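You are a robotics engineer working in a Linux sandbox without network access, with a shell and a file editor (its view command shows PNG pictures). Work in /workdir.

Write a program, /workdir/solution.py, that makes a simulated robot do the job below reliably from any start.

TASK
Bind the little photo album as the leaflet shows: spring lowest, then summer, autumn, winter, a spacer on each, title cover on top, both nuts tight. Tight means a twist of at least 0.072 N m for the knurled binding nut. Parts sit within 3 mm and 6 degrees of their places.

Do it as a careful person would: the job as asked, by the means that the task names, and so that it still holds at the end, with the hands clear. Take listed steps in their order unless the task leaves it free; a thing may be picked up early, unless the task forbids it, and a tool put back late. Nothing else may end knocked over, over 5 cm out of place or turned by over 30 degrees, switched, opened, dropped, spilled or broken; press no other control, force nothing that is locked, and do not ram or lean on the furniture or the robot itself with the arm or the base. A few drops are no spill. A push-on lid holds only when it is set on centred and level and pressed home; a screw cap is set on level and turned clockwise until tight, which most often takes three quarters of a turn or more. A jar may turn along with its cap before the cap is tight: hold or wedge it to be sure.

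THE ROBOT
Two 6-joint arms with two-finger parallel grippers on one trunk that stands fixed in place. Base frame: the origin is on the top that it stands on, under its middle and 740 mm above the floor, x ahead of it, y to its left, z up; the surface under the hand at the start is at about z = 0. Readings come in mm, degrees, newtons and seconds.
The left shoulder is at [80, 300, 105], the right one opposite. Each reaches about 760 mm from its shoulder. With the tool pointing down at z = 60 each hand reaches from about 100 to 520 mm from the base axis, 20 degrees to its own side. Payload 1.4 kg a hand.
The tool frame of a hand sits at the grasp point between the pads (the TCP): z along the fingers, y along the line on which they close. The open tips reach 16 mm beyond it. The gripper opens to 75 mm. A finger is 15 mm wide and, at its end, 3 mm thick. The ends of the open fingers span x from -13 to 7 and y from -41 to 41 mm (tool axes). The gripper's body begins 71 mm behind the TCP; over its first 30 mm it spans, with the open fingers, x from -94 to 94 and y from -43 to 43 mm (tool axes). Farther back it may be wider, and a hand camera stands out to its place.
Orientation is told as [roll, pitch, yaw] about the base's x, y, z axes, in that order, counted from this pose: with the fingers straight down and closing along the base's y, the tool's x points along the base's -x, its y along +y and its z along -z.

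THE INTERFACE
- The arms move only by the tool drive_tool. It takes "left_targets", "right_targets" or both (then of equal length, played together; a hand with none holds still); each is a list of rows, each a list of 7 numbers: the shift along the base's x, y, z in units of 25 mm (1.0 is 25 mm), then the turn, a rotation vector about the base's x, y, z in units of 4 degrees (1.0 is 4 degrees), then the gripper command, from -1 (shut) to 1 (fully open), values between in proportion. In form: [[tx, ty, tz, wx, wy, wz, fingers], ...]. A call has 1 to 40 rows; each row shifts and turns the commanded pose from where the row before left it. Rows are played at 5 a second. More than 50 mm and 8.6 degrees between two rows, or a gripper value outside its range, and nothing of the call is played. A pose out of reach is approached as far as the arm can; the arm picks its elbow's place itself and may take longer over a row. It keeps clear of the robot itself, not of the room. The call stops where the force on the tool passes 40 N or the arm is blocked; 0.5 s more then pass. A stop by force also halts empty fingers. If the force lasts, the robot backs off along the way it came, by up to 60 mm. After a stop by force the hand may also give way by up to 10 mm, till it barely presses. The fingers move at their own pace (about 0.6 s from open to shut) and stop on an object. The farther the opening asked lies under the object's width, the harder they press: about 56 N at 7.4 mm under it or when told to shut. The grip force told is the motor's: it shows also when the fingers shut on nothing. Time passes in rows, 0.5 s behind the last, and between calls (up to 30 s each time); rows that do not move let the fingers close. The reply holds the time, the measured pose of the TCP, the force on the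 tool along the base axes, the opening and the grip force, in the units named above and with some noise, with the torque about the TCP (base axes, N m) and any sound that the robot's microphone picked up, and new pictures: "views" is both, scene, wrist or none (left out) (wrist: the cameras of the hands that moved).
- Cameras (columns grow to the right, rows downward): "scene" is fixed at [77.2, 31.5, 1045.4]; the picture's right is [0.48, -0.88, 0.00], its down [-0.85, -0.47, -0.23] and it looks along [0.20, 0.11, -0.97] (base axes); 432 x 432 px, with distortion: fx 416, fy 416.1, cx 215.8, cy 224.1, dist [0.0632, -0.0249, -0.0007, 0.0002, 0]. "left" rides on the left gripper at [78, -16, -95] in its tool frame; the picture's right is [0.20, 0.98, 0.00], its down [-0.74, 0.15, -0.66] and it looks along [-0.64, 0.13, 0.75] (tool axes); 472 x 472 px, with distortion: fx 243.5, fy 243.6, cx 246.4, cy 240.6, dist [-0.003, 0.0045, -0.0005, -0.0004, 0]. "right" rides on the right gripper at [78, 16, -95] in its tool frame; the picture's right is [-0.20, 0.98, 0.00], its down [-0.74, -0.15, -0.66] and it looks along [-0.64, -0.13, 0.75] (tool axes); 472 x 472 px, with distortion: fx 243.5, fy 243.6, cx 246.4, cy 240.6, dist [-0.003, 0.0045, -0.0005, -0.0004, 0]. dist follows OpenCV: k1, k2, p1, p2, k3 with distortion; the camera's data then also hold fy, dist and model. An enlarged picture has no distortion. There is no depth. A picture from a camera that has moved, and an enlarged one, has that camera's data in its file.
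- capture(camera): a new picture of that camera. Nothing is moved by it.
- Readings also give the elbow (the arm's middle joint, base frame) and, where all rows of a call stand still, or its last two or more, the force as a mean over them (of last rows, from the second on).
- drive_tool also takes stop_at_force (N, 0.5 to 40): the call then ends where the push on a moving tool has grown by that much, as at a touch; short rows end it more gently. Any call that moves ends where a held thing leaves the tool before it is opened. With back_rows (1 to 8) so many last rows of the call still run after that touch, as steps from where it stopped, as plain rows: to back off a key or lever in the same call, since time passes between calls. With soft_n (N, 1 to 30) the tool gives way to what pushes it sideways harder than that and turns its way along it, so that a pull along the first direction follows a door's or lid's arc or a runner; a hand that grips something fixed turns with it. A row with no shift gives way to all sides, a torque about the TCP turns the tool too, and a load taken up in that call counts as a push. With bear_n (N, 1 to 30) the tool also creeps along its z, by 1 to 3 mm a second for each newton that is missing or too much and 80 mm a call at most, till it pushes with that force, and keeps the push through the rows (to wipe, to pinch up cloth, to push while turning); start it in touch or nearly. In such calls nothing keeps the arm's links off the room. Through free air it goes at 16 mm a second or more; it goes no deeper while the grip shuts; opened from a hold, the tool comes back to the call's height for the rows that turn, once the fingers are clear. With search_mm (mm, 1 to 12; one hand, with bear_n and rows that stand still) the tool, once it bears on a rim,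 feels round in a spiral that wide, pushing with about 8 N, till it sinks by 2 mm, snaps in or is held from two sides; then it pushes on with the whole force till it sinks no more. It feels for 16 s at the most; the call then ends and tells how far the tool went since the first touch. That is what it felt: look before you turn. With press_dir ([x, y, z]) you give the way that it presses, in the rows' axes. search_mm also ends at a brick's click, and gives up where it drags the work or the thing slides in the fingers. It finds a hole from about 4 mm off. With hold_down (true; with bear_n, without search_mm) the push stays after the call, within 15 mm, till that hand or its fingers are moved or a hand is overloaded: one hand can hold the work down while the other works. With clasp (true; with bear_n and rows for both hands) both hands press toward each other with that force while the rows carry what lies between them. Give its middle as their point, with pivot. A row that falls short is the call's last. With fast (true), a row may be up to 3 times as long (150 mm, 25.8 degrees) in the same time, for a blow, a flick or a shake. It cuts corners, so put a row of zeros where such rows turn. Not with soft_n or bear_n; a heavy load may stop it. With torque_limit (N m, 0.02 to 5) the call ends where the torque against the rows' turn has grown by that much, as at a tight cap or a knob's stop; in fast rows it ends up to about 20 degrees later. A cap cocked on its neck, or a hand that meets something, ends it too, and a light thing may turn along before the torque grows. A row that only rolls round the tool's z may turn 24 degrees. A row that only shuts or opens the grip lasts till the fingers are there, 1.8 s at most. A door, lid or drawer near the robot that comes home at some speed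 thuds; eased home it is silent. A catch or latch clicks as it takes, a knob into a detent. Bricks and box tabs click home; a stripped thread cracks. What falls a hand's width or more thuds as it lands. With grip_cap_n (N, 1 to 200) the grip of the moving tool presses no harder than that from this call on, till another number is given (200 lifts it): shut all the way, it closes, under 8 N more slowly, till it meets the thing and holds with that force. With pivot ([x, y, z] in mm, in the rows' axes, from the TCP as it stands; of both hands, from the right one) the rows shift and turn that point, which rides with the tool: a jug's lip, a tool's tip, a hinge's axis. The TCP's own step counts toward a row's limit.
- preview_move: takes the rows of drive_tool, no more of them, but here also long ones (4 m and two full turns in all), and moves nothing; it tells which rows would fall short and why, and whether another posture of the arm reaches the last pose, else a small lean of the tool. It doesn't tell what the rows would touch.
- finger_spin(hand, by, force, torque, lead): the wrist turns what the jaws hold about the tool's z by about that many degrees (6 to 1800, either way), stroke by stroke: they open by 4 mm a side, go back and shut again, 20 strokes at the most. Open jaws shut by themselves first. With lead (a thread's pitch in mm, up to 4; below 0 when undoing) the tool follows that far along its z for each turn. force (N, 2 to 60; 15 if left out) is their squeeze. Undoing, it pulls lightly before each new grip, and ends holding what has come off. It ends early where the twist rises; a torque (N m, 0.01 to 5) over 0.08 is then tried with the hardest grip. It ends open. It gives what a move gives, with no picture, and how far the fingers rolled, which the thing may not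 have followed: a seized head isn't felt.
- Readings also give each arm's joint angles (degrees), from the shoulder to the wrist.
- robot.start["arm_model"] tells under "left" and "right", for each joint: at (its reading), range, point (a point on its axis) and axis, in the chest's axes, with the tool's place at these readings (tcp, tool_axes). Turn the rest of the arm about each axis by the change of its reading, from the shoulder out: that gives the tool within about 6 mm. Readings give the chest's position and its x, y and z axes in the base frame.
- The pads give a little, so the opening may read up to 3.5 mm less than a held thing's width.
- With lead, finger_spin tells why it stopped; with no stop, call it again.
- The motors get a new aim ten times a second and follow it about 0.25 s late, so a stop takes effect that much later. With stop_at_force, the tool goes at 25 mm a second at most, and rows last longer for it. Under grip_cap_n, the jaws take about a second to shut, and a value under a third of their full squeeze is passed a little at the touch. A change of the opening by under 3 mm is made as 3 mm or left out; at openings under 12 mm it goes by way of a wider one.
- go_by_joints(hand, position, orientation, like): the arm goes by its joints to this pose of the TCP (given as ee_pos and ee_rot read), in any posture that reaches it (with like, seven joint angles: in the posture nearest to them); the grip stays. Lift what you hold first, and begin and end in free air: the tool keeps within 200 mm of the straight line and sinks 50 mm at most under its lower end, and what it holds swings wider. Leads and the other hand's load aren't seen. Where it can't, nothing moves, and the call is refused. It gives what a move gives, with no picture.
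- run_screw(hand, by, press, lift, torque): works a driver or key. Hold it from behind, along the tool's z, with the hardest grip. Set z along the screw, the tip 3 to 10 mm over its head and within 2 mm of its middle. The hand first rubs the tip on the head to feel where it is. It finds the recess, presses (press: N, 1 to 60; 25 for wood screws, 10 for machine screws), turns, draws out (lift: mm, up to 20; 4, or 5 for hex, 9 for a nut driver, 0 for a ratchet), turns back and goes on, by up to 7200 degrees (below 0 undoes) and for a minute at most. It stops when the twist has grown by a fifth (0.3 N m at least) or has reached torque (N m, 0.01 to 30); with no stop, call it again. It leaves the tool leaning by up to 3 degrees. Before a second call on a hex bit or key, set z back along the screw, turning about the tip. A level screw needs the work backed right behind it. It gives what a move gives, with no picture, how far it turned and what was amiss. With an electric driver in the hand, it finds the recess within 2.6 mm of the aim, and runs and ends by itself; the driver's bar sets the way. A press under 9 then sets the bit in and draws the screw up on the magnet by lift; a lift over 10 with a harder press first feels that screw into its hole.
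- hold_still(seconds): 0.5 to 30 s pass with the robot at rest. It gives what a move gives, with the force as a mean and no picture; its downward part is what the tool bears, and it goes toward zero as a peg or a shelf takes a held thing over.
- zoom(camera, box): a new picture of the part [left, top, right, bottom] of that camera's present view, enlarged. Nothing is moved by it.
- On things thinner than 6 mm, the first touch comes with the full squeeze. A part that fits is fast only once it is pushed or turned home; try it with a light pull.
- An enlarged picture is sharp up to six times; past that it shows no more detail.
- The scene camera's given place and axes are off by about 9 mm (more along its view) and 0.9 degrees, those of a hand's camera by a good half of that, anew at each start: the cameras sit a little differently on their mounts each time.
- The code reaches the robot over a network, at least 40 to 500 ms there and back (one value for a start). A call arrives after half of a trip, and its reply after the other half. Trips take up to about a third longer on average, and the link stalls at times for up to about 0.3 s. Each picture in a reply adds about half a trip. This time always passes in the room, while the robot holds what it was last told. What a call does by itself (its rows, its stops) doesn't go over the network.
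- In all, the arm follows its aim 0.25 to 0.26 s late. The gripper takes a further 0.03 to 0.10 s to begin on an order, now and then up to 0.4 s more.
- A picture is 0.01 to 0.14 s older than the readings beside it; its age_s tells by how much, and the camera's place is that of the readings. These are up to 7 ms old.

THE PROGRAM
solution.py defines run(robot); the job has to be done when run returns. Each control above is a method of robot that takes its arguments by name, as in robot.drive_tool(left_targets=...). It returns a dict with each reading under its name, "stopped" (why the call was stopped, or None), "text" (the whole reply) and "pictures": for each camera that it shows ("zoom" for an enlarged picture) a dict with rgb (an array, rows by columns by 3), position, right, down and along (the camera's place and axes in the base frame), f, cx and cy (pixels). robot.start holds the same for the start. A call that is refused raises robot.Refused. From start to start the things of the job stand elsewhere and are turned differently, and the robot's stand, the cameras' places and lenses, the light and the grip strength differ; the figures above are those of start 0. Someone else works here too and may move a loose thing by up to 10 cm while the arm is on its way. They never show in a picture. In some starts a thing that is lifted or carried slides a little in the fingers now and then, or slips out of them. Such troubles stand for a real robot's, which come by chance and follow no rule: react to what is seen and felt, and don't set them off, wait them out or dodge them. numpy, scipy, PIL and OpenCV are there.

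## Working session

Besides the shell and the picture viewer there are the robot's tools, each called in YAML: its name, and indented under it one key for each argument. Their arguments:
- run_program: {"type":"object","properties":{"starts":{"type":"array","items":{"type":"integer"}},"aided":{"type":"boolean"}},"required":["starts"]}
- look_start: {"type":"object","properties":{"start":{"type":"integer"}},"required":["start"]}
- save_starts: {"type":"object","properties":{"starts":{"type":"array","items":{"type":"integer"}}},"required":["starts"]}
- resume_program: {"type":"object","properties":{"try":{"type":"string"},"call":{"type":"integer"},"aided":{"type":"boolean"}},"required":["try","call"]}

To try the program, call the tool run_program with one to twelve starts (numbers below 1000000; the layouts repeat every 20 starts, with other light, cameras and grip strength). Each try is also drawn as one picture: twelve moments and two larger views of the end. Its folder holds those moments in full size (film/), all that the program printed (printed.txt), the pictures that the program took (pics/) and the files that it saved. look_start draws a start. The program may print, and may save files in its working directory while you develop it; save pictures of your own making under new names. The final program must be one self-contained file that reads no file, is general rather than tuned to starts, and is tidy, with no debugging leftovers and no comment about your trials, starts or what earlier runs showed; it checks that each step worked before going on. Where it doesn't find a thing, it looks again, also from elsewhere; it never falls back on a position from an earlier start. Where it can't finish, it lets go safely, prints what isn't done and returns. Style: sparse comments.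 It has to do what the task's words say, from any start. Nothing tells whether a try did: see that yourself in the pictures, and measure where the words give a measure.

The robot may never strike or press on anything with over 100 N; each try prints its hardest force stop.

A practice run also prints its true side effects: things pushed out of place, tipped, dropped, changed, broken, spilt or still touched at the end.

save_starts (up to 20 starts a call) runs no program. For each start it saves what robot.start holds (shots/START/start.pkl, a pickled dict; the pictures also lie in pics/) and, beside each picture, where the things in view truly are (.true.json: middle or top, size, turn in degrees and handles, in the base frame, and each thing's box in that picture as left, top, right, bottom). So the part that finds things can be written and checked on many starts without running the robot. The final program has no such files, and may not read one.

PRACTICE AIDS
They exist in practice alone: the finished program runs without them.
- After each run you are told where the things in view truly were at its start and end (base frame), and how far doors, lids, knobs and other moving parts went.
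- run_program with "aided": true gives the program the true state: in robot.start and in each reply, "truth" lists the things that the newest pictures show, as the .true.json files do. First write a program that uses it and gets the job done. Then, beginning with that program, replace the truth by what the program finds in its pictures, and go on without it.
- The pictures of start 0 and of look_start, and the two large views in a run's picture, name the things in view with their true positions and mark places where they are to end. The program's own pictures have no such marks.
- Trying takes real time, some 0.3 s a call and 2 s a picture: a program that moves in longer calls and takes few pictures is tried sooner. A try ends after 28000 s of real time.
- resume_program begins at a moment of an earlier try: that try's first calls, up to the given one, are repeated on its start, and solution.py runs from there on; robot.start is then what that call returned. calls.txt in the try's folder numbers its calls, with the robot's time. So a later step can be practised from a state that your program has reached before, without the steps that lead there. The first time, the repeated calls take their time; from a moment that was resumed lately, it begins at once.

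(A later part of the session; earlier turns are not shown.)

```bash
cd /workdir && ls src dev runs | head -80 && wc -l src/*.py && cat build.sh
```

```text
dev:
ba.py
base.py
col.py
e1.py
e2.py
e3.py
err.py
fing.py
fit5.pkl
g.pkl
geo.py
geo2.py
kin.py
lib.py
mk.py
mt.py
rect.py
sh.py
show.py
st.py
t.py
top.py
tp.py
tp2.py
tp3.py
vis0.py

runs:
002_start4
003_start4
004_start5
005_start5
005_start7
006_start0
006_start2
006_start4
006_start5
007_start0
008_start0
009_start0
010_start0
011_start0
012_start0
013_start0
014_start0
014_start2

src:
a_head.py
b_view.py
c_jig.py
d_parts.py
f_arm.py
g_cell.py
h_stack.py
t_base.py
t_exp2.py
t_exp3.py
t_run.py
t_stage1.py
  102 src/a_head.py
  167 src/b_view.py
   68 src/c_jig.py
  112 src/d_parts.py
  212 src/f_arm.py
  162 src/g_cell.py
  153 src/h_stack.py
   75 src/t_base.py
   46 src/t_exp2.py
   15 src/t_exp3.py
   31 src/t_run.py
   90 src/t_stage1.py
 1233 total
#!/bin/bash
cd /workdir/src
python3 - "$@" <<'P'
import sys,glob
files=sorted(glob.glob('[a-i]_*.py'))+[sys.argv[1]]
open('../solution.py','w').write('\n\n\n'.join(open(f).read().strip('\n') for f in files)+'\n')
P
python3 -m py_compile ../solution.py
```

```bash
cd /workdir && cat src/a_head.py src/b_view.py
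```

```text
"""Binds the photo album: pages, spacers and cover onto the posts, then both nuts.

The hand cameras measure everything. The jig's board gives their true poses, which calibrate
the arms; parts are found by colour and fitted by their edges, before and after each step.
Lengths are in mm and angles in degrees.
"""
import itertools
import pickle  #D

import cv2
import numpy as np
from scipy.optimize import least_squares
from scipy.spatial.transform import Rotation

np.set_printoptions(precision=2, suppress=True, linewidth=200)  #D
LOG = []  #D
TRACE = open("trace.txt", "w", buffering=1) if __name__ != "lib" else None  #D
say = print  #D
def print(*a): say(*a, file=TRACE)  #D

# A part's frame lies between its holes on its top face, with y toward the bound end.
# The jig's frame lies between the posts at table height, with the same axes.
HALF_WIDTH, MARGIN = 28.0, 12.0
THICK = {"spring": 1.5, "summer": 1.5, "autumn": 1.5, "winter": 1.5, "spacer": 3.0, "title": 3.0}
PAGE_LENGTH, HOLE_X, HOLE_R = 150.0, 19.0, 3.0
MAT_Z, COVER_Z, REST_Z, POST_Z = 9.0, 12.0, 17.0, 42.0
NUT_R, NUT_H, BORE_R = 7.0, 12.0, 2.8
ORDER = ["spring", "spacer", "summer", "spacer", "autumn", "spacer", "winter", "spacer", "title"]
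OPEN = 75.0


class Failed(Exception):
    pass


def turn(vector):
    return cv2.Rodrigues(np.radians(np.asarray(vector, float)))[0]


def turn_of(R):
    w = np.array([R[2, 1] - R[1, 2], R[0, 2] - R[2, 0], R[1, 0] - R[0, 1]]) / 2
    sin, cos = np.linalg.norm(w), (R[0, 0] + R[1, 1] + R[2, 2] - 1) / 2
    if cos < -0.9:
        return Rotation.from_matrix(R[:3, :3]).as_rotvec(degrees=True)
    return w * np.degrees(np.arctan2(sin, cos)) / max(sin, 1e-12)


def frame(place=(0, 0, 0), R=np.eye(3)):
    T = np.eye(4)
    T[:3, :3], T[:3, 3] = R, place
    return T


def shift(six):
    return frame(six[:3], turn(six[3:6]))


def six_of(T):
    return np.r_[T[:3, 3], turn_of(T)]


def inv(T):
    return frame(-T[:3, :3].T @ T[:3, 3], T[:3, :3].T)


def apply(T, points):
    return np.asarray(points, float) @ T[:3, :3].T + T[:3, 3]


def up(T, dz):
    return frame((0, 0, dz)) @ T


def level(place, yaw):
    return frame(place, turn((0, 0, yaw)))


def yaw_of(T):
    return np.degrees(np.arctan2(-T[0, 1], T[1, 1]))


def tilt_of(T):
    return np.degrees(np.arccos(np.clip(T[2, 2], -1, 1)))


def wrap(angle):
    return (angle + 180) % 360 - 180


def unit(v):
    return np.asarray(v, float) / (np.linalg.norm(v, axis=-1, keepdims=True) + 1e-12)


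def apart(A, B):
    return np.linalg.norm(A[:3, 3] - B[:3, 3])


def hand(yaw, lean=0.0):
    """Tool axes with the fingers down; a positive lean lowers the camera's side."""
    return turn((0, 0, yaw)) @ turn((0, -lean, 0)) @ np.diag([-1.0, 1.0, -1.0])


class View:
    """One picture with its lens and its camera's pose."""

    def __init__(self, picture):
        self.rgb = picture["rgb"].astype(np.float32)
        self.f = np.array([picture["f"], picture.get("fy", picture["f"])], float)
        self.c = np.array([picture["cx"], picture["cy"]], float)
        self.dist = np.array(picture.get("dist", np.zeros(5)), float)
        axes = np.array([picture["right"], picture["down"], picture["along"]], float).T
        self.pose = frame(picture["position"], Rotation.from_matrix(axes).as_matrix())
        self.clear = np.ones(self.rgb.shape[:2], np.float32)
        self.zoom = 1.0

    def pixels(self, points):
        local = apply(inv(self.pose), points)
        x = local[..., :2] / np.maximum(local[..., 2:], 1e-3)
        r2 = np.minimum((x * x).sum(-1, keepdims=True), 3)
        k1, k2, p1, p2 = self.dist[:4]
        tangential = 2 * x[..., :1] * x[..., 1:] * [p1, p2] + (r2 + 2 * x * x) * [p2, p1]
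        return np.clip((x * (1 + k1 * r2 + k2 * r2 * r2) + tangential) * self.f + self.c, -5e3, 5e3)

    def ray(self, pixel):
        return self.pose[:3, :3] @ unit(np.r_[(np.asarray(pixel) - self.c) / self.f, 1])

    def at(self, uv, image=None):
        image = self.rgb if image is None else image
        flat = uv.reshape(-1, uv.shape[-2], 2).astype(np.float32)
        values = cv2.remap(image, flat[..., 0], flat[..., 1], cv2.INTER_LINEAR)
        return values.reshape(uv.shape[:-1] + image.shape[2:])

    def sees(self, uv):
        return self.at(uv, self.clear) > 0.99

    def hide(self, points):
        uv = self.pixels(points).astype(np.int32)
        cv2.fillConvexPoly(self.clear, cv2.convexHull(uv), 0.0)

    def from_above(self, centre, half, step):
        """The level plane through centre as a square picture; rows go along x, columns along y."""
        ticks = np.arange(-half, half + step / 2, step)
        x, y = np.meshgrid(ticks, ticks, indexing="ij")
        points = np.stack([x, y, 0 * x], -1) + centre
        uv = self.pixels(points)
        steep = unit(self.pose[:3, 3] - points)[..., 2] > 0.33
        return points, self.at(uv), self.sees(uv) & steep


def tint(rgb):
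    """Red and blue against green, as logarithms, which shade hardly changes."""
    logs = np.log(rgb + 6.0)
    return logs[..., [0, 2]] - logs[..., 1:2]


def is_blue(rgb):
    return rgb[..., 2] - rgb[..., 0] > 0.08 * (rgb[..., 2] + rgb[..., 0] + 10)


def is_wood(rgb):
    r, g, b = np.moveaxis(rgb, -1, 0)
    return (r - b > 0.06 * (r + b + 10)) & (r > 45) & (g > 0.55 * r)


def best_matches(points, patches, yaws, count):
    """Level poses where the patches (map, weight, x0, x1, y0, y1) add up best."""
    step = points[1, 0, 0] - points[0, 0, 0]
    reach = int(max(np.hypot(max(map(abs, p[2:4])), max(map(abs, p[4:6]))) for p in patches) / step) + 1
    ticks = np.arange(-reach, reach + 1) * step
    offsets = np.stack(np.meshgrid(ticks, ticks, indexing="ij"), -1)
    maps = {id(p[0]): p[0].astype(np.float32) for p in patches}
    scores = []
    for yaw in yaws:
        x, y = np.moveaxis(offsets @ turn((0, 0, yaw))[:2, :2], -1, 0)
        kernels = {key: np.zeros(x.shape, np.float32) for key in maps}
        for image, weight, x0, x1, y0, y1 in patches:
            inside = (x >= x0) & (x <= x1) & (y >= y0) & (y <= y1)
            kernels[id(image)] += inside * (weight / max(inside.sum(), 1))
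        scores.append(sum(cv2.filter2D(maps[key], -1, kernels[key], borderType=cv2.BORDER_CONSTANT)
                          for key in maps))
    scores, found = np.array(scores), []
    for _ in range(count):
        k, i, j = np.unravel_index(scores.argmax(), scores.shape)
        found.append((scores[k, i, j], level(points[i, j], yaws[k])))
        near = np.linalg.norm(points - points[i, j], axis=-1) < 14
        scores[np.abs(wrap(np.array(yaws) - yaws[k]))[:, None, None] * near < np.where(near, 35, -1)] = -9
    return found


class Outline:
    """Points on a thing's edges, each with the edge's direction, the outward one and a kind."""

    def __init__(self):
        self.points, self.along, self.out = np.zeros((3, 0, 3))
        self.kind = np.zeros(0, int)

    def add(self, kind, points, along, out):
        self.points = np.r_[self.points, points]
        self.along = np.r_[self.along, np.broadcast_to(along, points.shape)]
        self.out = np.r_[self.out, np.broadcast_to(out, points.shape)]
        self.kind = np.r_[self.kind, [kind] * len(points)]

    def line(self, kind, a, b, out, step):
        a, span = np.array(a, float), np.subtract(b, a)
        n = max(2, int(np.linalg.norm(span) / step))
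        self.add(kind, a + (np.arange(n)[:, None] + 0.5) / n * span, unit(span), out)

    def circle(self, kind, centre, radius, sign, n):
        angles = np.arange(n) * 2 * np.pi / n
        radial = np.c_[np.cos(angles), np.sin(angles), np.zeros(n)]
        self.add(kind, centre + radius * radial, np.cross([0, 0, 1], radial), sign * radial)

    def project(self, view, pose, drop=0.0):
        """Points lowered by drop, their pixels, outward normals, and pixels per mm across and along."""
        points = self.points - np.outer(drop, [0, 0, 1])
        uv, on, off = (view.pixels(apply(pose, points + 0.1 * d)) for d in (0, self.along, self.out))
        normal = unit((on - uv)[:, ::-1] * [-1, 1])
        across = 10 * (normal * (off - uv)).sum(1)
        return points, uv, normal * np.sign(across)[:, None], np.abs(across), 10 * np.linalg.norm(on - uv, axis=1)

    def slant(self, view, pose):
        """How far each line of sight runs sideways as it sinks by 1 mm."""
        sight = self.points - apply(inv(pose), view.pose[:3, 3])
        return sight / np.maximum(-sight[:, 2:], 1) * [1, 1, 0]


PAD = 14


def profiles(view, uv, normal, reach, spread):
    """Colours across each edge at half-pixel steps, averaged a little along it."""
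    t = np.arange(-int(2 * reach) - PAD, int(2 * reach) + PAD + 1) / 2
    line = uv[:, None] + t[:, None] * normal[:, None]
    side = (normal[:, ::-1] * [1, -1] * np.reshape(spread, (-1, 1)))[:, None]
    return t, sum(view.at(line + k * side) for k in range(-2, 3)) / 5, view.sees(line)


def ahead(values, pixels):
    return np.roll(values, -int(2 * pixels), 1)


def peaks(t, score, strength):
    """The best place on each profile, refined to the middle of the strength there."""
    index = score[:, PAD:-PAD].argmax(1) + PAD
    rows, window = np.arange(len(index))[:, None], np.arange(-3, 4)
    best = score[rows[:, 0], index]
    index += strength[rows, index[:, None] + window[1:-1]].argmax(1) - 2
    w = strength[rows, index[:, None] + window]
    w = np.maximum(w - 0.4 * w.max(1, keepdims=True), 0)
    return t[index] + 0.5 * (w * window).sum(1) / (w.sum(1) + 1e-9), best


def adjust(view, pose, points, marks, normal, scale, prior, slack, glow):
    """Moves the pose till its points lie on the marks. Bright edges may all look a little too wide."""
    bias = 0.0
    for _ in range(5):
        uv = view.pixels(apply(pose, points))
        error = ((marks - uv) * normal).sum(1) - bias * glow
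        moves = [((view.pixels(apply(pose @ shift(d), points)) - uv) * normal).sum(1) * 100
                 for d in np.eye(6) / 100]
        J = np.c_[np.array(moves).T, glow]
        weighted = J * ((1 + (error / scale) ** 2) ** -2 / scale ** 2)[:, None]
        stiff = 1 / np.r_[slack, 0.2] ** 2
        pull = np.r_[six_of(inv(pose) @ prior), -bias]
        step = np.linalg.solve(weighted.T @ J + np.diag(stiff), weighted.T @ error + stiff * pull)
        pose, bias = pose @ shift(step), bias + step[6]
    return pose, error
```

```bash
cd /workdir && cat src/c_jig.py src/d_parts.py
```

```text
BORDER, BLOCK, GRID = range(3)


def jig_outline():
    o, top = Outline(), MAT_Z + 2.55
    for x, inward in ((-76, 1), (156, -1)):
        o.line(BORDER, (x, -175, MAT_Z), (x, 49, MAT_Z), (inward, 0, 0), 4)
    for y, inward in ((-184, 1), (58, -1)):
        o.line(BORDER, (-67, y, MAT_Z), (147, y, MAT_Z), (0, inward, 0), 4)
    for s in (1, -1):
        o.line(BLOCK, (-14, s * 83.3 - 63, top), (14, s * 83.3 - 63, top), (0, s, 0), 2)
        for y, end in itertools.product((-8, -118), (1, -1)):
            o.line(BLOCK, (s * 36.3, y, top), (s * 36.3, y + end * 8.5, top), (s, 0, 0), 2)
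            o.line(BLOCK, (s * 30.5, y + end * 9.9, top), (s * 35, y + end * 9.9, top), (0, end, 0), 1.5)
    for x in range(-70, 151, 10):
        o.line(GRID, (x, -178, MAT_Z), (x, 52, MAT_Z), (1, 0, 0), 10)
    for y in range(-178, 53, 10):
        o.line(GRID, (-70, y, MAT_Z), (150, y, MAT_Z), (0, 1, 0), 10)
    return o


JIG = jig_outline()


def fit_jig(view, guess, reaches):
    """The jig's pose from the mat's border, the wooden blocks and at last the grid, or None."""
    pose, grid = guess, JIG.kind == GRID
    mat_side = (JIG.kind == BORDER) & ((JIG.slant(view, pose) * JIG.out).sum(1) > 0)
    for reach in reaches:
        points, uv, normal, across, along = JIG.project(view, pose, 1.5 * mat_side)
        t, rgb, free = profiles(view, uv, normal, reach, np.where(grid, along, 1))
        light, blue = rgb[..., 0] + rgb[..., 1], is_blue(rgb)
        fall = ahead(light, -1) - ahead(light, 1)
        edge = fall / (ahead(light, -3) + 10) * (ahead(is_wood(rgb), -2) & ahead(blue, 3.5))
        ridge = (light - (ahead(light, 2) + ahead(light, -2)) / 2) / (light + 10)
        on_mat = ahead(blue, 2.5) & ahead(blue, -2.5) & (across > 0.65)[:, None] & (reach <= 2)
        score = np.where(grid[:, None], 6 * ridge * on_mat, edge) * (ahead(free, -3) & ahead(free, 3))
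        offset, best = peaks(t, score, np.where(grid[:, None], ridge, fall))
        ok = best > 0.15
        if ok.sum() < 30:
            return None
        marks = uv + offset[:, None] * normal
        pose, error = adjust(view, pose, points[ok], marks[ok], normal[ok], max(reach / 2.5, 0.6),
                             guess, np.array([1, 1, 1, 0.2, 0.2, 0.2]) * max(reaches) / 3, ~grid[ok])
    good = np.abs(error) < 0.6
    lines = [int((good & grid[ok] & (JIG.out[ok, k] != 0)).sum()) for k in (0, 1)]
    edges = [int((good & ~grid[ok] & (JIG.out[ok, k] != 0)).sum()) for k in (0, 1)]
    view.info = (lines, edges, round(float(good.mean()), 2), round(float(np.median(np.abs(error))), 2))  #D
    view.marks = marks[ok][good]  #D
    anchored = min(edges) >= 10 or sum(edges) >= 15 and apart(pose, guess) < 4
    return pose if min(lines) >= 25 and anchored and good.mean() > 0.7 else None


def find_jig(view):
    points, rgb, seen = view.from_above(np.r_[view.pose[:2, 3], MAT_Z], 480, 5)
    blue = (2.0 * is_blue(rgb) - 1) * seen
    patches = [(blue, 1, 42, 80, -175, 50), (blue, 1, -70, -42, -175, 50), (blue, -1.5, -24, 24, -130, 5),
               (blue, 0.4, -40, 40, 25, 52), (blue, 0.4, -40, 40, -178, -150), (blue, -0.6, -100, -82, -175, 50),
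               (blue, -0.4, -70, 150, 64, 80), (blue, -0.4, -70, 150, -206, -190),
               (blue, -0.4, 162, 180, -175, 50)]
    for score, guess in best_matches(points, patches, np.arange(-36, 37, 6), 2):
        pose = fit_jig(view, up(guess, -MAT_Z), (30, 20, 12, 8, 5, 3, 2, 1.5)) if score > 3 else None
        print("jig match", round(float(score), 2), guess[:3, 3], yaw_of(guess), getattr(view, "info", None))  #D
        if pose is not None:
            return pose
    return None


TINTS = {"spring": (-0.24, -0.52), "summer": (0.18, -0.95), "autumn": (0.45, -0.63), "winter": (-0.22, 0.14),
         "title": (0.72, -0.1), "spacer": (0.08, -0.2)}
RIM, HOLE = range(2)


def coloured(rgb, kind):
    gaps = ((tint(rgb)[..., None, :] - np.array(list(TINTS.values()))) ** 2).sum(-1)
    return gaps.argmin(-1) == list(TINTS).index(kind)


def far_end(kind):
    return -MARGIN if kind == "spacer" else MARGIN - PAGE_LENGTH


def corners(kind, grow=0.0):
    x, ys = HALF_WIDTH + grow, (far_end(kind) - grow, MARGIN + grow)
    return np.array(list(itertools.product((-x, x), ys, (3, -THICK[kind]))))


def part_outline(kind):
    o, end = Outline(), far_end(kind)
    for s in (1, -1):
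        o.line(RIM, (s * HALF_WIDTH, MARGIN - 2, 0), (s * HALF_WIDTH, max(end + 2, -40), 0), (s, 0, 0), 1.5)
        if end < -40:
            o.line(RIM, (s * HALF_WIDTH, -40, 0), (s * HALF_WIDTH, end + 2, 0), (s, 0, 0), 4)
        o.circle(HOLE, (s * HOLE_X, 0, 0), HOLE_R, -1, 16)
    o.line(RIM, (-26, MARGIN, 0), (26, MARGIN, 0), (0, 1, 0), 2)
    if kind in ("spacer", "title"):
        o.line(RIM, (-26, end, 0), (26, end, 0), (0, -1, 0), 2 if kind == "spacer" else 4)
    return o


OUTLINES = {kind: part_outline(kind) for kind in TINTS}


def trace_part(view, kind, pose, prior, slack, reach_mm, holes):
    """Fits the silhouette. Side faces may be as bright as the top or as dark as the ground."""
    o = OUTLINES[kind]
    scale, near = view.f[0] / apart(view.pose, pose), max(1, round(view.zoom * 1.2) / 2)
    slant = THICK[kind] * o.slant(view, pose)
    walled = (slant * o.out).sum(1) < 0
    other_rim = -HOLE_R * o.out + np.where(walled[:, None], -slant, slant)
    open_ = (o.kind == RIM) | (np.linalg.norm(other_rim, axis=1) < HOLE_R - 0.3)
    wanted = (o.kind == RIM) | holes
    for reach in np.geomspace(max(reach_mm * scale, 1.5 * near), 1.5 * near, 4):
        found = []
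        for crease in (False, True):
            points, uv, normal, across, along = o.project(view, pose, THICK[kind] * walled * (not crease))
            wall = across * np.abs((slant * o.out).sum(1))
            t, rgb, free = profiles(view, uv, normal, reach, np.where(o.kind == HOLE, 0.2, 0.4) * along)
            logs, own = np.log(rgb + 12), coloured(rgb, kind)
            step = ahead(logs, -near) - ahead(logs, near)
            score = np.minimum(np.linalg.norm(step, axis=2), 0.5) * (1 - 0.15 * np.abs(t) / reach)
            score *= ahead(own, -near - 0.5) & ahead(free, -near - 1) & ahead(free, near + 1)
            score *= np.where(ahead(own, near + 0.5), (step[..., 1] > 0) | (kind == "spacer"), not crease)
            offset, best = peaks(t, score, np.linalg.norm(ahead(rgb * rgb, -near) - ahead(rgb * rgb, near), axis=2))
            valid = (walled & (wall > reach + near) | ~walled & ~open_) if crease else open_
            noise = max(reach / 2.5, 0.4 * near) + 0.4 * walled * np.minimum(wall, 2 * reach) * (wall < 2 * reach)
            rows, at = np.arange(len(uv)), np.searchsorted(t, offset)
            inner, outer = rgb[rows, at - 4], rgb[rows, at + 4]
            glow = near * np.sign(inner.sum(1) - outer.sum(1))
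            noise *= np.where(np.maximum(inner, outer)[:, 1] > 250, 2.5, 1)
            found.append((valid & wanted & (best > 0.12), points, uv + offset[:, None] * normal, normal, noise, glow))
        ok, points, marks, normal, noise, glow = (np.concatenate(column) for column in zip(*found))
        if ok.sum() < 25:
            return prior, 0.0
        pose, error = adjust(view, pose, points[ok], marks[ok], normal[ok], noise[ok], prior, slack, glow[ok])
    good = np.zeros(len(ok))
    good[ok] = np.exp(-(error / (1.5 * noise[ok] + 0.1 * scale)) ** 4)
    view.pmarks, view.bad = marks[good > 0.5], marks[ok & (good <= 0.5)]  #D
    good = good.reshape(2, -1).max(0) * open_
    shown = free[:, PAD - 4:4 - PAD].all(1) & open_
    groups = [(o.kind == RIM) & (o.out[:, k] != 0) for k in (0, 1)] + [o.kind == HOLE] * holes
    shares = [min(1, good[group].sum() / max((shown & group).sum(), 8)) for group in groups]
    view.info = np.round(shares, 2).tolist(), round(float(np.median(np.abs(error))), 2)  #D
    return pose, float(np.prod(shares) ** (1 / len(shares)))


def fit_part(view, kind, guess, slack, error_mm=3.0, holes=True):
    """A part's pose near the guess, and the share of its edges that fit there."""
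    best = guess, -1.0
    starts = [(0, 0, 0)] + [np.array(d) * error_mm for d in ((0, 0.6, 0), (0, -0.6, 0), (0, 0, 0.6), (0, 0, -0.6),
                                                             (0, 1.2, 0), (0, -1.2, 0))]
    for k, start in enumerate(starts):
        fit = trace_part(view, kind, guess @ frame(start), guess, slack, error_mm / (2 if k else 1), holes)
        if fit[1] > best[1]:
            best, kept = fit, dict(view.__dict__)  #D
            best = fit
        if best[1] > 0.9 or best[1] < 0.25 and k >= 2:
            break
    view.__dict__.update(kept)  #D
    return best


def spot_parts(view, kind, centre, half):
    """Rough poses of parts of this kind round the centre, best first."""
    points, rgb, seen = view.from_above(centre, half, 1.5)
    own, pale = ((2.0 * coloured(rgb, name) - 1) * seen for name in (kind, "spacer"))
    light = np.log(rgb.mean(2) + 10)
    closed = cv2.morphologyEx(light, cv2.MORPH_CLOSE, np.ones((7, 7), np.uint8))
    dark = np.clip(2 * (closed - light), 0, 1) * seen
    patches = [(dark, 0.8, x - 1.8, x + 1.8, -1.8, 1.8) for x in (-HOLE_X, HOLE_X)]
    patches += [(dark, -1, -13, 13, -8, 8), (own, 1, -26, 26, -10, 10)]
    if kind == "spacer":
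        patches += [(own, -0.25, -26, 26, y, y + 5) for y in (16, -21)]
        patches += [(own, -0.15, x, x + 5, -10, 10) for x in (32, -37)]
    elif kind == "title":
        patches += [(own, 0.4, -25, 25, -40, -14), (pale, 0.4, -14, 14, -66, -50)]
    else:
        patches += [(own, 0.2, x, x + 12, -58, -14) for x in (12, -24)] + [(pale, 0.4, -6, 6, -56, -22)]
    found = best_matches(points, patches, np.arange(-180, 180, 6) if kind != "spacer" else np.arange(-90, 90, 6), 6)
    return [(score, pose) for score, pose in found if score > 1.8]
```

```bash
cd /workdir && cat src/f_arm.py
```

```text
# The tool frame here lies between the very ends of the fingers.
TIP = np.array([0.0, 0.0, 16.0])
TIP_CORNER = np.array([5.5, 1.8, -0.5])
FINGER = np.array([[7.5, -1, 1.5], [-7, -1, 1.5], [7.5, 4, 1.5], [-7, 4, 1.5], [9, -1, -70], [-45, -1, -70],
                   [9, 36, -70], [-45, 36, -70]], float)
CALIBRATION_SLACK = np.array([7, 7, 7, 0.7, 0.7, 0.7, 1, 1, 1, 3, 3, 3, 10, 10, 6, 0.7, 0.7, 3])


class Arm:
    """An arm's joints, calibration and moves. Poses are true ones, in the table's frame."""

    def __init__(self, robot, side):
        self.robot, self.side, self.reading = robot, side, robot.start
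        model = robot.start["arm_model"][side]
        used = np.linalg.norm(model["axis"], axis=1) > 0.5
        chest = frame(robot.start["chest position"], np.array(robot.start["chest axes"], float).T)
        self.q0, self.limits = np.array(model["at"])[used], np.array(model["range"])[used]
        self.pivots = apply(chest, np.array(model["point"])[used])
        self.axes = unit(np.array(model["axis"])[used] @ chest[:3, :3].T)
        self.tcp0 = chest @ frame(model["tcp"], Rotation.from_matrix(np.array(model["tool_axes"]).T).as_matrix())
        self.used, self.base = used, self.pivots[0] * [1, 1, 0]
        first = View(robot.start["pictures"][side])
        self.lens, self.size = np.r_[first.f, first.c], first.rgb.shape[0]
        self.mount = inv(self.tcp()) @ first.pose
        self.tips = inv(self.mount) @ frame(TIP)
        self.errors, self.sightings, self.grip = np.zeros(18), [], 1.0
        self.take(robot.start)

    def read(self, name):
        return np.array(self.reading[f"{self.side}_{name}"], float)

    def tcp(self):
        R = Rotation.from_euler("xyz", self.read("ee_rot"), degrees=True).as_matrix()
        return frame(self.read("ee_pos"), R @ hand(0))

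    def chain(self, q):
        R, t, pivots, axes = np.eye(3), np.zeros(3), [], []
        for pivot, axis, angle in zip(self.pivots, self.axes, q - self.q0):
            pivots.append(R @ pivot + t)
            axes.append(R @ axis)
            Q = turn(axis * angle)
            R, t = R @ Q, t + R @ (pivot - Q @ pivot)
        return frame(t, R) @ self.tcp0, np.array(pivots), np.array(axes)

    def joints_for(self, tcp, q):
        for _ in range(25):
            at, pivots, axes = self.chain(q)
            error = np.r_[tcp[:3, 3] - at[:3, 3], 200 * np.radians(turn_of(tcp @ inv(at)))]
            if np.linalg.norm(error) < 0.02:
                return q
            J = np.r_[np.cross(axes, at[:3, 3] - pivots).T, 200 * axes.T]
            step = np.degrees(np.linalg.solve(J.T @ J + 25 * np.eye(6), J.T @ error))
            q = q + step * min(1, 25 / np.abs(step).max())
        return None

    def joints(self, tcp):
        rough = self.read("joint angles")[self.used]
        q = self.joints_for(tcp, rough)
        return rough if q is None else q

    def take(self, reading):
        self.reading = reading
        self.q = self.joints(self.tcp())
        return not reading.get("stopped")

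    def footing(self, errors):
        return frame(self.base) @ shift(errors[12:]) @ frame(-self.base)

    def camera_at(self, q, errors):
        return self.footing(errors) @ self.chain(q + errors[6:12])[0] @ shift(errors[:6]) @ self.mount

    def tool(self, q=None):
        return self.camera_at(self.q if q is None else q, self.errors) @ self.tips

    def azimuth(self, point):
        return np.degrees(np.arctan2(point[1] - self.base[1], point[0] - self.base[0]))

    def solve(self, tool, near=None):
        """Joint readings that put the tool there and their margin to the limits."""
        e = self.errors
        tcp = inv(self.footing(e)) @ tool @ inv(shift(e[:6]) @ self.mount @ self.tips)
        if near is None:
            sign, azimuth = np.sign(self.axes[0, 2]), self.azimuth(tool[:3, 3])
            near = np.array([sign * azimuth, 25, 85, 60, 90, -sign * wrap(yaw_of(tool) - azimuth)])
        q = self.joints_for(tcp, near + e[6:12])
        if q is None:
            return None, -99.0
        q = q - e[6:12]
        return q, min((q - self.limits[:, 0]).min(), (self.limits[:, 1] - q).min())

    def bulk(self, q):
        """Spheres (x, y, z, radius) round the camera, the gripper's body and the wrist."""
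        tool = self.tool(q)
        body = apply(tool, [[-72, 0, -107], [-20, 62, -95], [-20, -62, -95], inv(self.tips)[:3, 3]])
        wrist = self.chain(q + self.errors[6:12])[1][3:5]
        return np.c_[np.r_[body, wrist], [25, 22, 22, 24, 42, 42]]

    def calibrate(self):
        """Fits mount, joint and base errors to all true camera poses that were measured."""
        def misfit(errors):
            gaps = [six_of(inv(self.camera_at(q, errors)) @ true) for q, true in self.sightings]
            return np.r_[(np.array(gaps) / [0.8, 0.8, 0.8, 0.15, 0.15, 0.15]).ravel(), errors / CALIBRATION_SLACK]
        self.errors = least_squares(misfit, self.errors, loss="soft_l1", f_scale=2, x_scale=CALIBRATION_SLACK,
                                    max_nfev=15).x

    def look(self, point=None, zoom=2.0, between=False):
        """A picture of the hand's camera, enlarged round a point. The fingers hide nothing between them."""
        if point is None:
            view = View(self.robot.capture(camera=self.side)["pictures"][self.side])
        else:
            local = apply(inv(self.tool() @ inv(self.tips)), point)
            half = int(self.size / zoom / 2)
            u, v = np.clip(local[:2] / max(local[2], 1) * self.lens[:2] + self.lens[2:], half, self.size - half)
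            box = [int(u) - half, int(v) - half, int(u) + half, int(v) + half]
            view = View(self.robot.zoom(camera=self.side, box=box)["pictures"]["zoom"])
            view.zoom = view.f[0] / self.lens[0]
        view.q = self.q = self.joints(view.pose @ inv(self.mount))
        view.pose = self.camera_at(view.q, self.errors)
        view.tool = view.pose @ self.tips
        half_gap = self.read("grip_width") / 2
        for side in () if between else (1, -1):
            view.hide(apply(view.tool, (FINGER + [0, half_gap, 0]) * [1, side, 1]))
        view.hide(apply(view.tool, list(itertools.product((34, -90), (-80, 80), (-86, -95)))))
        view.side, view.n, view.width = self.side, len(LOG), 2 * half_gap  #D
        LOG.append(view)  #D
        return view

    def measure_tips(self, views):
        """Places the fingertips in the camera's frame from pictures with the fingers open."""
        view = views[-1]
        light = cv2.GaussianBlur(np.max([v.rgb.mean(2) for v in views], 0), (0, 0), 0.7)
        half_gap = self.read("grip_width") / 2
        corners = np.array([TIP_CORNER + [0, half_gap, 0]] * 2) * [[1, -1, 1], [1, 1, 1]]
        expected, marks = view.pixels(apply(view.pose @ self.tips, corners)), []
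        for u, v in expected.astype(int):
            reach = int(40 * view.zoom)
            top, left = max(v - reach, 0), max(u - reach, 0)
            patch = cv2.resize(light[top:v + reach, left:u + reach], None, fx=4, fy=4, interpolation=cv2.INTER_CUBIC)
            dark, bright = np.percentile(patch[-8:], 8), np.percentile(patch, 60)
            count, labels, stats, _ = cv2.connectedComponentsWithStats(np.uint8(patch < dark + 0.3 * (bright - dark)))
            fingers = [k for k in range(1, count) if stats[k, 1] + stats[k, 3] == len(patch) and stats[k, 1] > 0]
            if not fingers or bright < 1.5 * dark:
                return False
            rows, columns = np.nonzero(labels == max(fingers, key=lambda k: stats[k, 3]))
            end = rows <= rows.min() + 3 * view.zoom
            marks.append([left + (columns[end].mean() + 0.5) / 4 - 0.5, top + rows.min() / 4 - 0.5])
        fit = least_squares(lambda d: (view.pixels(apply(view.pose @ self.tips, corners + d)) - marks).ravel(),
                            np.zeros(3))
        print("tips", self.side, fit.x, fit.fun, np.array(marks).ravel())  #D
        if np.abs(fit.fun).max() > 1.8 * view.zoom or np.linalg.norm(fit.x) > 25:
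            return False
        self.tips = self.tips @ frame(fit.x)
        return True

    def drive(self, steps, **options):
        rows = [[*(np.asarray(s[:3]) / 25).tolist(), *(np.asarray(s[3:]) / 4).tolist(), self.grip] for s in steps]
        for k in range(0, len(rows), 40):
            if not self.take(self.robot.drive_tool(**{f"{self.side}_targets": rows[k:k + 40]}, **options)):
                print("stopped", self.reading["stopped"])  #D
                return False
        return True

    def fingers(self, width, force=None):
        self.grip = float(np.clip(2 * width / OPEN - 1, -1, 1))
        self.drive([np.zeros(6)] * 3, **({} if force is None else {"grip_cap_n": force}))
        return float(self.read("grip_width"))

    def route(self, goal):
        """Joint readings along a straight way, or along a swing of the joints where there is none."""
        q, start = self.q, self.tool()
        span, twist = goal[:3, 3] - start[:3, 3], turn_of(goal @ inv(start))
        short = np.linalg.norm(span) < 60 and np.linalg.norm(twist) < 20
        end, margin = self.solve(goal, q if short else None)
        if margin < 0:
            raise Failed(f"the {self.side} arm cannot reach {np.round(goal[:3, 3])}")
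        n = 2 + int(np.linalg.norm(span) / 25 + np.linalg.norm(twist) / 8)
        way = [q]
        for s in np.arange(1, n + 1) / n:
            step, margin = self.solve(frame(start[:3, 3] + s * span, turn(s * twist) @ start[:3, :3]), way[-1])
            if margin < 0:
                break
            way.append(step)
        return np.array(way if np.abs(way[-1] - end).max() < 1 and len(way) > n else [q, end])

    def move(self, goal, pace=28.0, **options):
        """One eased move of at most pace mm a row; it ends a few millimetres off, as the joints stick."""
        way = self.route(goal)
        knots = np.linspace(0, 1, len(way))
        for n in itertools.count(1):
            ease = (1 - np.cos(np.linspace(0, np.pi, n + 1))) / 2
            tcps = [self.chain(q)[0] for q in np.array([np.interp(ease, knots, j) for j in way.T]).T]
            steps = np.array([np.r_[b[:3, 3] - a[:3, 3], turn_of(b @ inv(a))] for a, b in zip(tcps, tcps[1:])])
            if (np.linalg.norm(steps.reshape(n, 2, 3), axis=2) <= [pace, min(8, 0.3 * pace + 2)]).all():
                return self.drive(np.r_[steps, np.zeros((2, 6))], **options)



    def nudge(self, goal, gain=0.8, **options):
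        """Part of the way to a pose close by; turns too small to matter are left out."""
        at = self.tool()
        twist = turn_of(goal @ inv(at))
        twist *= np.clip(np.linalg.norm(twist) / 0.6, 0.3, 1)
        return self.move(frame(at[:3, 3] + gain * (goal - at)[:3, 3], turn(gain * twist) @ at[:3, :3]), 4, **options)

    def settle(self, goal, tolerance=1.0, tries=5):
        for _ in range(tries):
            at = self.tool()
            print("      settle", six_of(inv(level(goal[:3, 3], 0)) @ at)[:3], turn_of(at @ inv(goal)))  #D
            if apart(at, goal) < tolerance and np.linalg.norm(turn_of(goal @ inv(at))) < tolerance:
                return True
            self.nudge(goal)
        return False
```

```bash
cd /workdir && cat src/g_cell.py
```

```text
SAFE_Z = 80.0


class Cell:
    """Both arms at the table: getting about, calibrating and finding things."""

    def __init__(self, robot):
        self.arms = [Arm(robot, "left"), Arm(robot, "right")]
        self.jig, self.busy, self.surveyed = None, None, []
        self.known = {kind: [] for kind in [*TINTS, "nut"]}

    def clearance(self, arm, q):
        """The hand's distance from the table, the leaflet and the walls."""
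        jig = level((300, 60, 0), 0) if self.jig is None else self.jig
        balls = arm.bulk(q)
        x, y, z = apply(inv(jig), balls[:, :3]).T
        side = np.abs(y + 63)
        leaflet = np.maximum((205 + 0.55 * z - x) * 0.87, side - 215)
        return (np.minimum(np.minimum(z - 15, leaflet), (700 - x - side) * 0.7) - balls[:, 3]).min()

    def ease(self, arm, tools):
        """The least margin to the joints' limits over these poses; below zero if one is barred."""
        least = 99.0
        for tool in tools:
            q, margin = arm.solve(tool)
            if margin < 0 or self.clearance(arm, q) < 3:
                return -1.0
            least = min(least, margin)
        return least

    def vantages(self, arm, point, distance, swings=(0, 45, -45, 90, -90)):
        found = []
        for swing, lean in itertools.product(swings, (-10, 5, 20, 35, 50)):
            R = hand(arm.azimuth(point) + swing, lean)
            camera = frame(R=R) @ inv(arm.tips)
            ray = camera[:3, :3] @ unit([0, -0.42, 1])
            tool = frame(point - distance * ray - camera[:3, 3], R)
            if tool[2, 3] < 65 or np.linalg.norm(tool[:2, 3] - arm.base[:2]) < 150:
                continue
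            q, margin = arm.solve(tool)
            if margin > 4 and self.clearance(arm, q) > 15:
                found.append((np.degrees(np.arccos(-ray[2])) + 0.08 * abs(swing), tool))
        return [tool for _, tool in sorted(found, key=lambda f: f[0])]

    def rise(self, arm, height=SAFE_Z):
        at = arm.tool()
        while at[2, 3] < height - 6 and arm.solve(up(at, height - at[2, 3]), arm.q)[1] < 0:
            height -= 8
        if at[2, 3] < height - 6:
            arm.move(up(at, height - at[2, 3]), 14)

    def travel(self, arm, goal):
        """Up, across and down, with the other arm out of the way."""
        if self.busy not in (None, arm):
            self.park(self.busy)
        self.busy, at = arm, arm.tool()
        if np.linalg.norm((goal - at)[:2, 3]) > 20 or np.linalg.norm(turn_of(goal @ inv(at))) > 12:
            self.rise(arm)
            if not arm.move(up(goal, max(0, SAFE_Z - goal[2, 3])), 20):
                raise Failed(f"the {arm.side} arm was stopped on its way")
        if apart(arm.tool(), goal) > (3 if goal[2, 3] < SAFE_Z else 15):
            arm.move(goal, 12)

    def park(self, arm):
        for azimuth in np.sign(arm.base[1]) * np.array([60, 45, 30, 15, 0]):
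            pose = frame(arm.base + turn((0, 0, azimuth)) @ [220, 0, 150], hand(azimuth, 10))
            q, margin = arm.solve(pose)
            if margin > 2 and self.clearance(arm, q) > 30:
                break
        self.rise(arm)
        arm.move(pose)
        self.busy = None

    def sight(self, arm, view, search=False):
        """Adds the camera's true pose, as the jig tells it, to the arm's calibration."""
        seen = find_jig(view) if search else fit_jig(view, self.jig, (14, 8, 5, 3, 2, 1.5))
        print("sight", view.n, arm.side, getattr(view, "info", None), None if seen is None or self.jig is None else six_of(inv(self.jig) @ seen))  #D
        if seen is None:
            return False
        if self.jig is None:
            self.jig = level(seen[:3, 3] * [1, 1, 0], yaw_of(seen))
        arm.sightings.append((view.q, self.jig @ inv(seen) @ view.pose))
        arm.calibrate()
        return True

    def calibrate(self, arm):
        side = np.sign(arm.base[1])
        rows = (-63, -63 + side * 70, -63 + side * 140)
        spots = [np.array([320, side * y, 0]) for y in (80, 250, -80)]
        if self.jig is not None:
            spots = [apply(self.jig, (20, y, 0)) for y in rows] + spots
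        for spot in spots:
            poses = self.vantages(arm, spot, 330)
            if poses:
                self.travel(arm, poses[0])
                if self.sight(arm, arm.look(), True):
                    break
        else:
            raise Failed("the jig was not found")
        close = []
        for swing, distance, x in ((0, 230, 50), (50, 260, -10), (90, 210, 20), (-50, 260, 60), (-90, 210, 0),
                                   (0, 300, 10)):
            for y in rows:
                poses = self.vantages(arm, apply(self.jig, (x, y, 0)), distance, (swing,))
                if poses:
                    self.travel(arm, poses[0])
                    self.sight(arm, arm.look())
                    close.append(arm.look(arm.tool()[:3, 3], 2))
                    break
        if len(arm.sightings) < 3 or not arm.measure_tips(close):
            raise Failed(f"the {arm.side} arm could not be calibrated")

    def note(self, kind, pose):
        self.forget(kind, pose)
        self.known[kind].append(pose)

    def forget(self, kind, pose):
        self.known[kind] = [p for p in self.known[kind] if kind in ("spacer", "nut") and apart(p, pose) > 12]

    def scan(self, view, kind, centre, half):
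        """Parts of this kind that lie round the centre and are not on the posts."""
        found = []
        for score, guess in spot_parts(view, kind, np.r_[centre[:2], REST_Z + THICK[kind]], half):
            pose, share = fit_part(view, kind, guess, np.array([3, 3, 4, 1.5, 1.5, 4]))
            if share > (0.82 if kind == "spacer" else 0.72) and np.linalg.norm((pose - self.jig)[:2, 3]) > 15:
                print("   found", kind, view.n, six_of(inv(self.jig) @ pose), round(float(score), 2), view.info)  #D
                if all(apart(pose, other) > 12 for other in found):
                    found.append(pose)
                if kind != "spacer":
                    break
        return found

    def survey(self, spot, kinds):
        """Looks at a spot on the table from the best vantage and notes what lies round it."""
        arms = sorted(self.arms, key=lambda arm: np.linalg.norm(spot - arm.base) - 60 * (arm is self.busy))
        for arm, distance in itertools.product(arms, (300, 260, 340)):
            poses = self.vantages(arm, spot, distance)
            if poses:
                self.travel(arm, poses[0])
                view = arm.look()
                for kind in kinds:
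                    for pose in self.scan(view, kind, spot, 200):
                        self.note(kind, pose)
                return

    def locate(self, kind, wanted, near=None):
        """Where a part of this kind lies; looks about till one is seen."""
        spots = [(60, -63), (20, -340), (20, 220), (-60, -300), (110, -340), (-60, 220), (120, 220),
                 (-90, -63), (20, -200), (20, 90), (20, -460), (20, 340)]
        spots = [apply(self.jig, (x, y, 0)) for x, y in spots]
        if near is not None:
            spots = [near * [1, 1, 0]] + sorted(spots, key=lambda spot: np.linalg.norm(spot - near))
        else:
            spots.sort(key=lambda spot: sum(np.linalg.norm(spot - s) < 1 for s in self.surveyed))
        for spot in spots:
            if self.known[kind]:
                break
            self.surveyed.append(spot)
            self.survey(spot, [k for k in wanted if k == "spacer" or not self.known[k]])
        if not self.known[kind]:
            raise Failed(f"no {kind} was found")
        return min(self.known[kind], key=lambda pose: apart(pose, self.jig))
```

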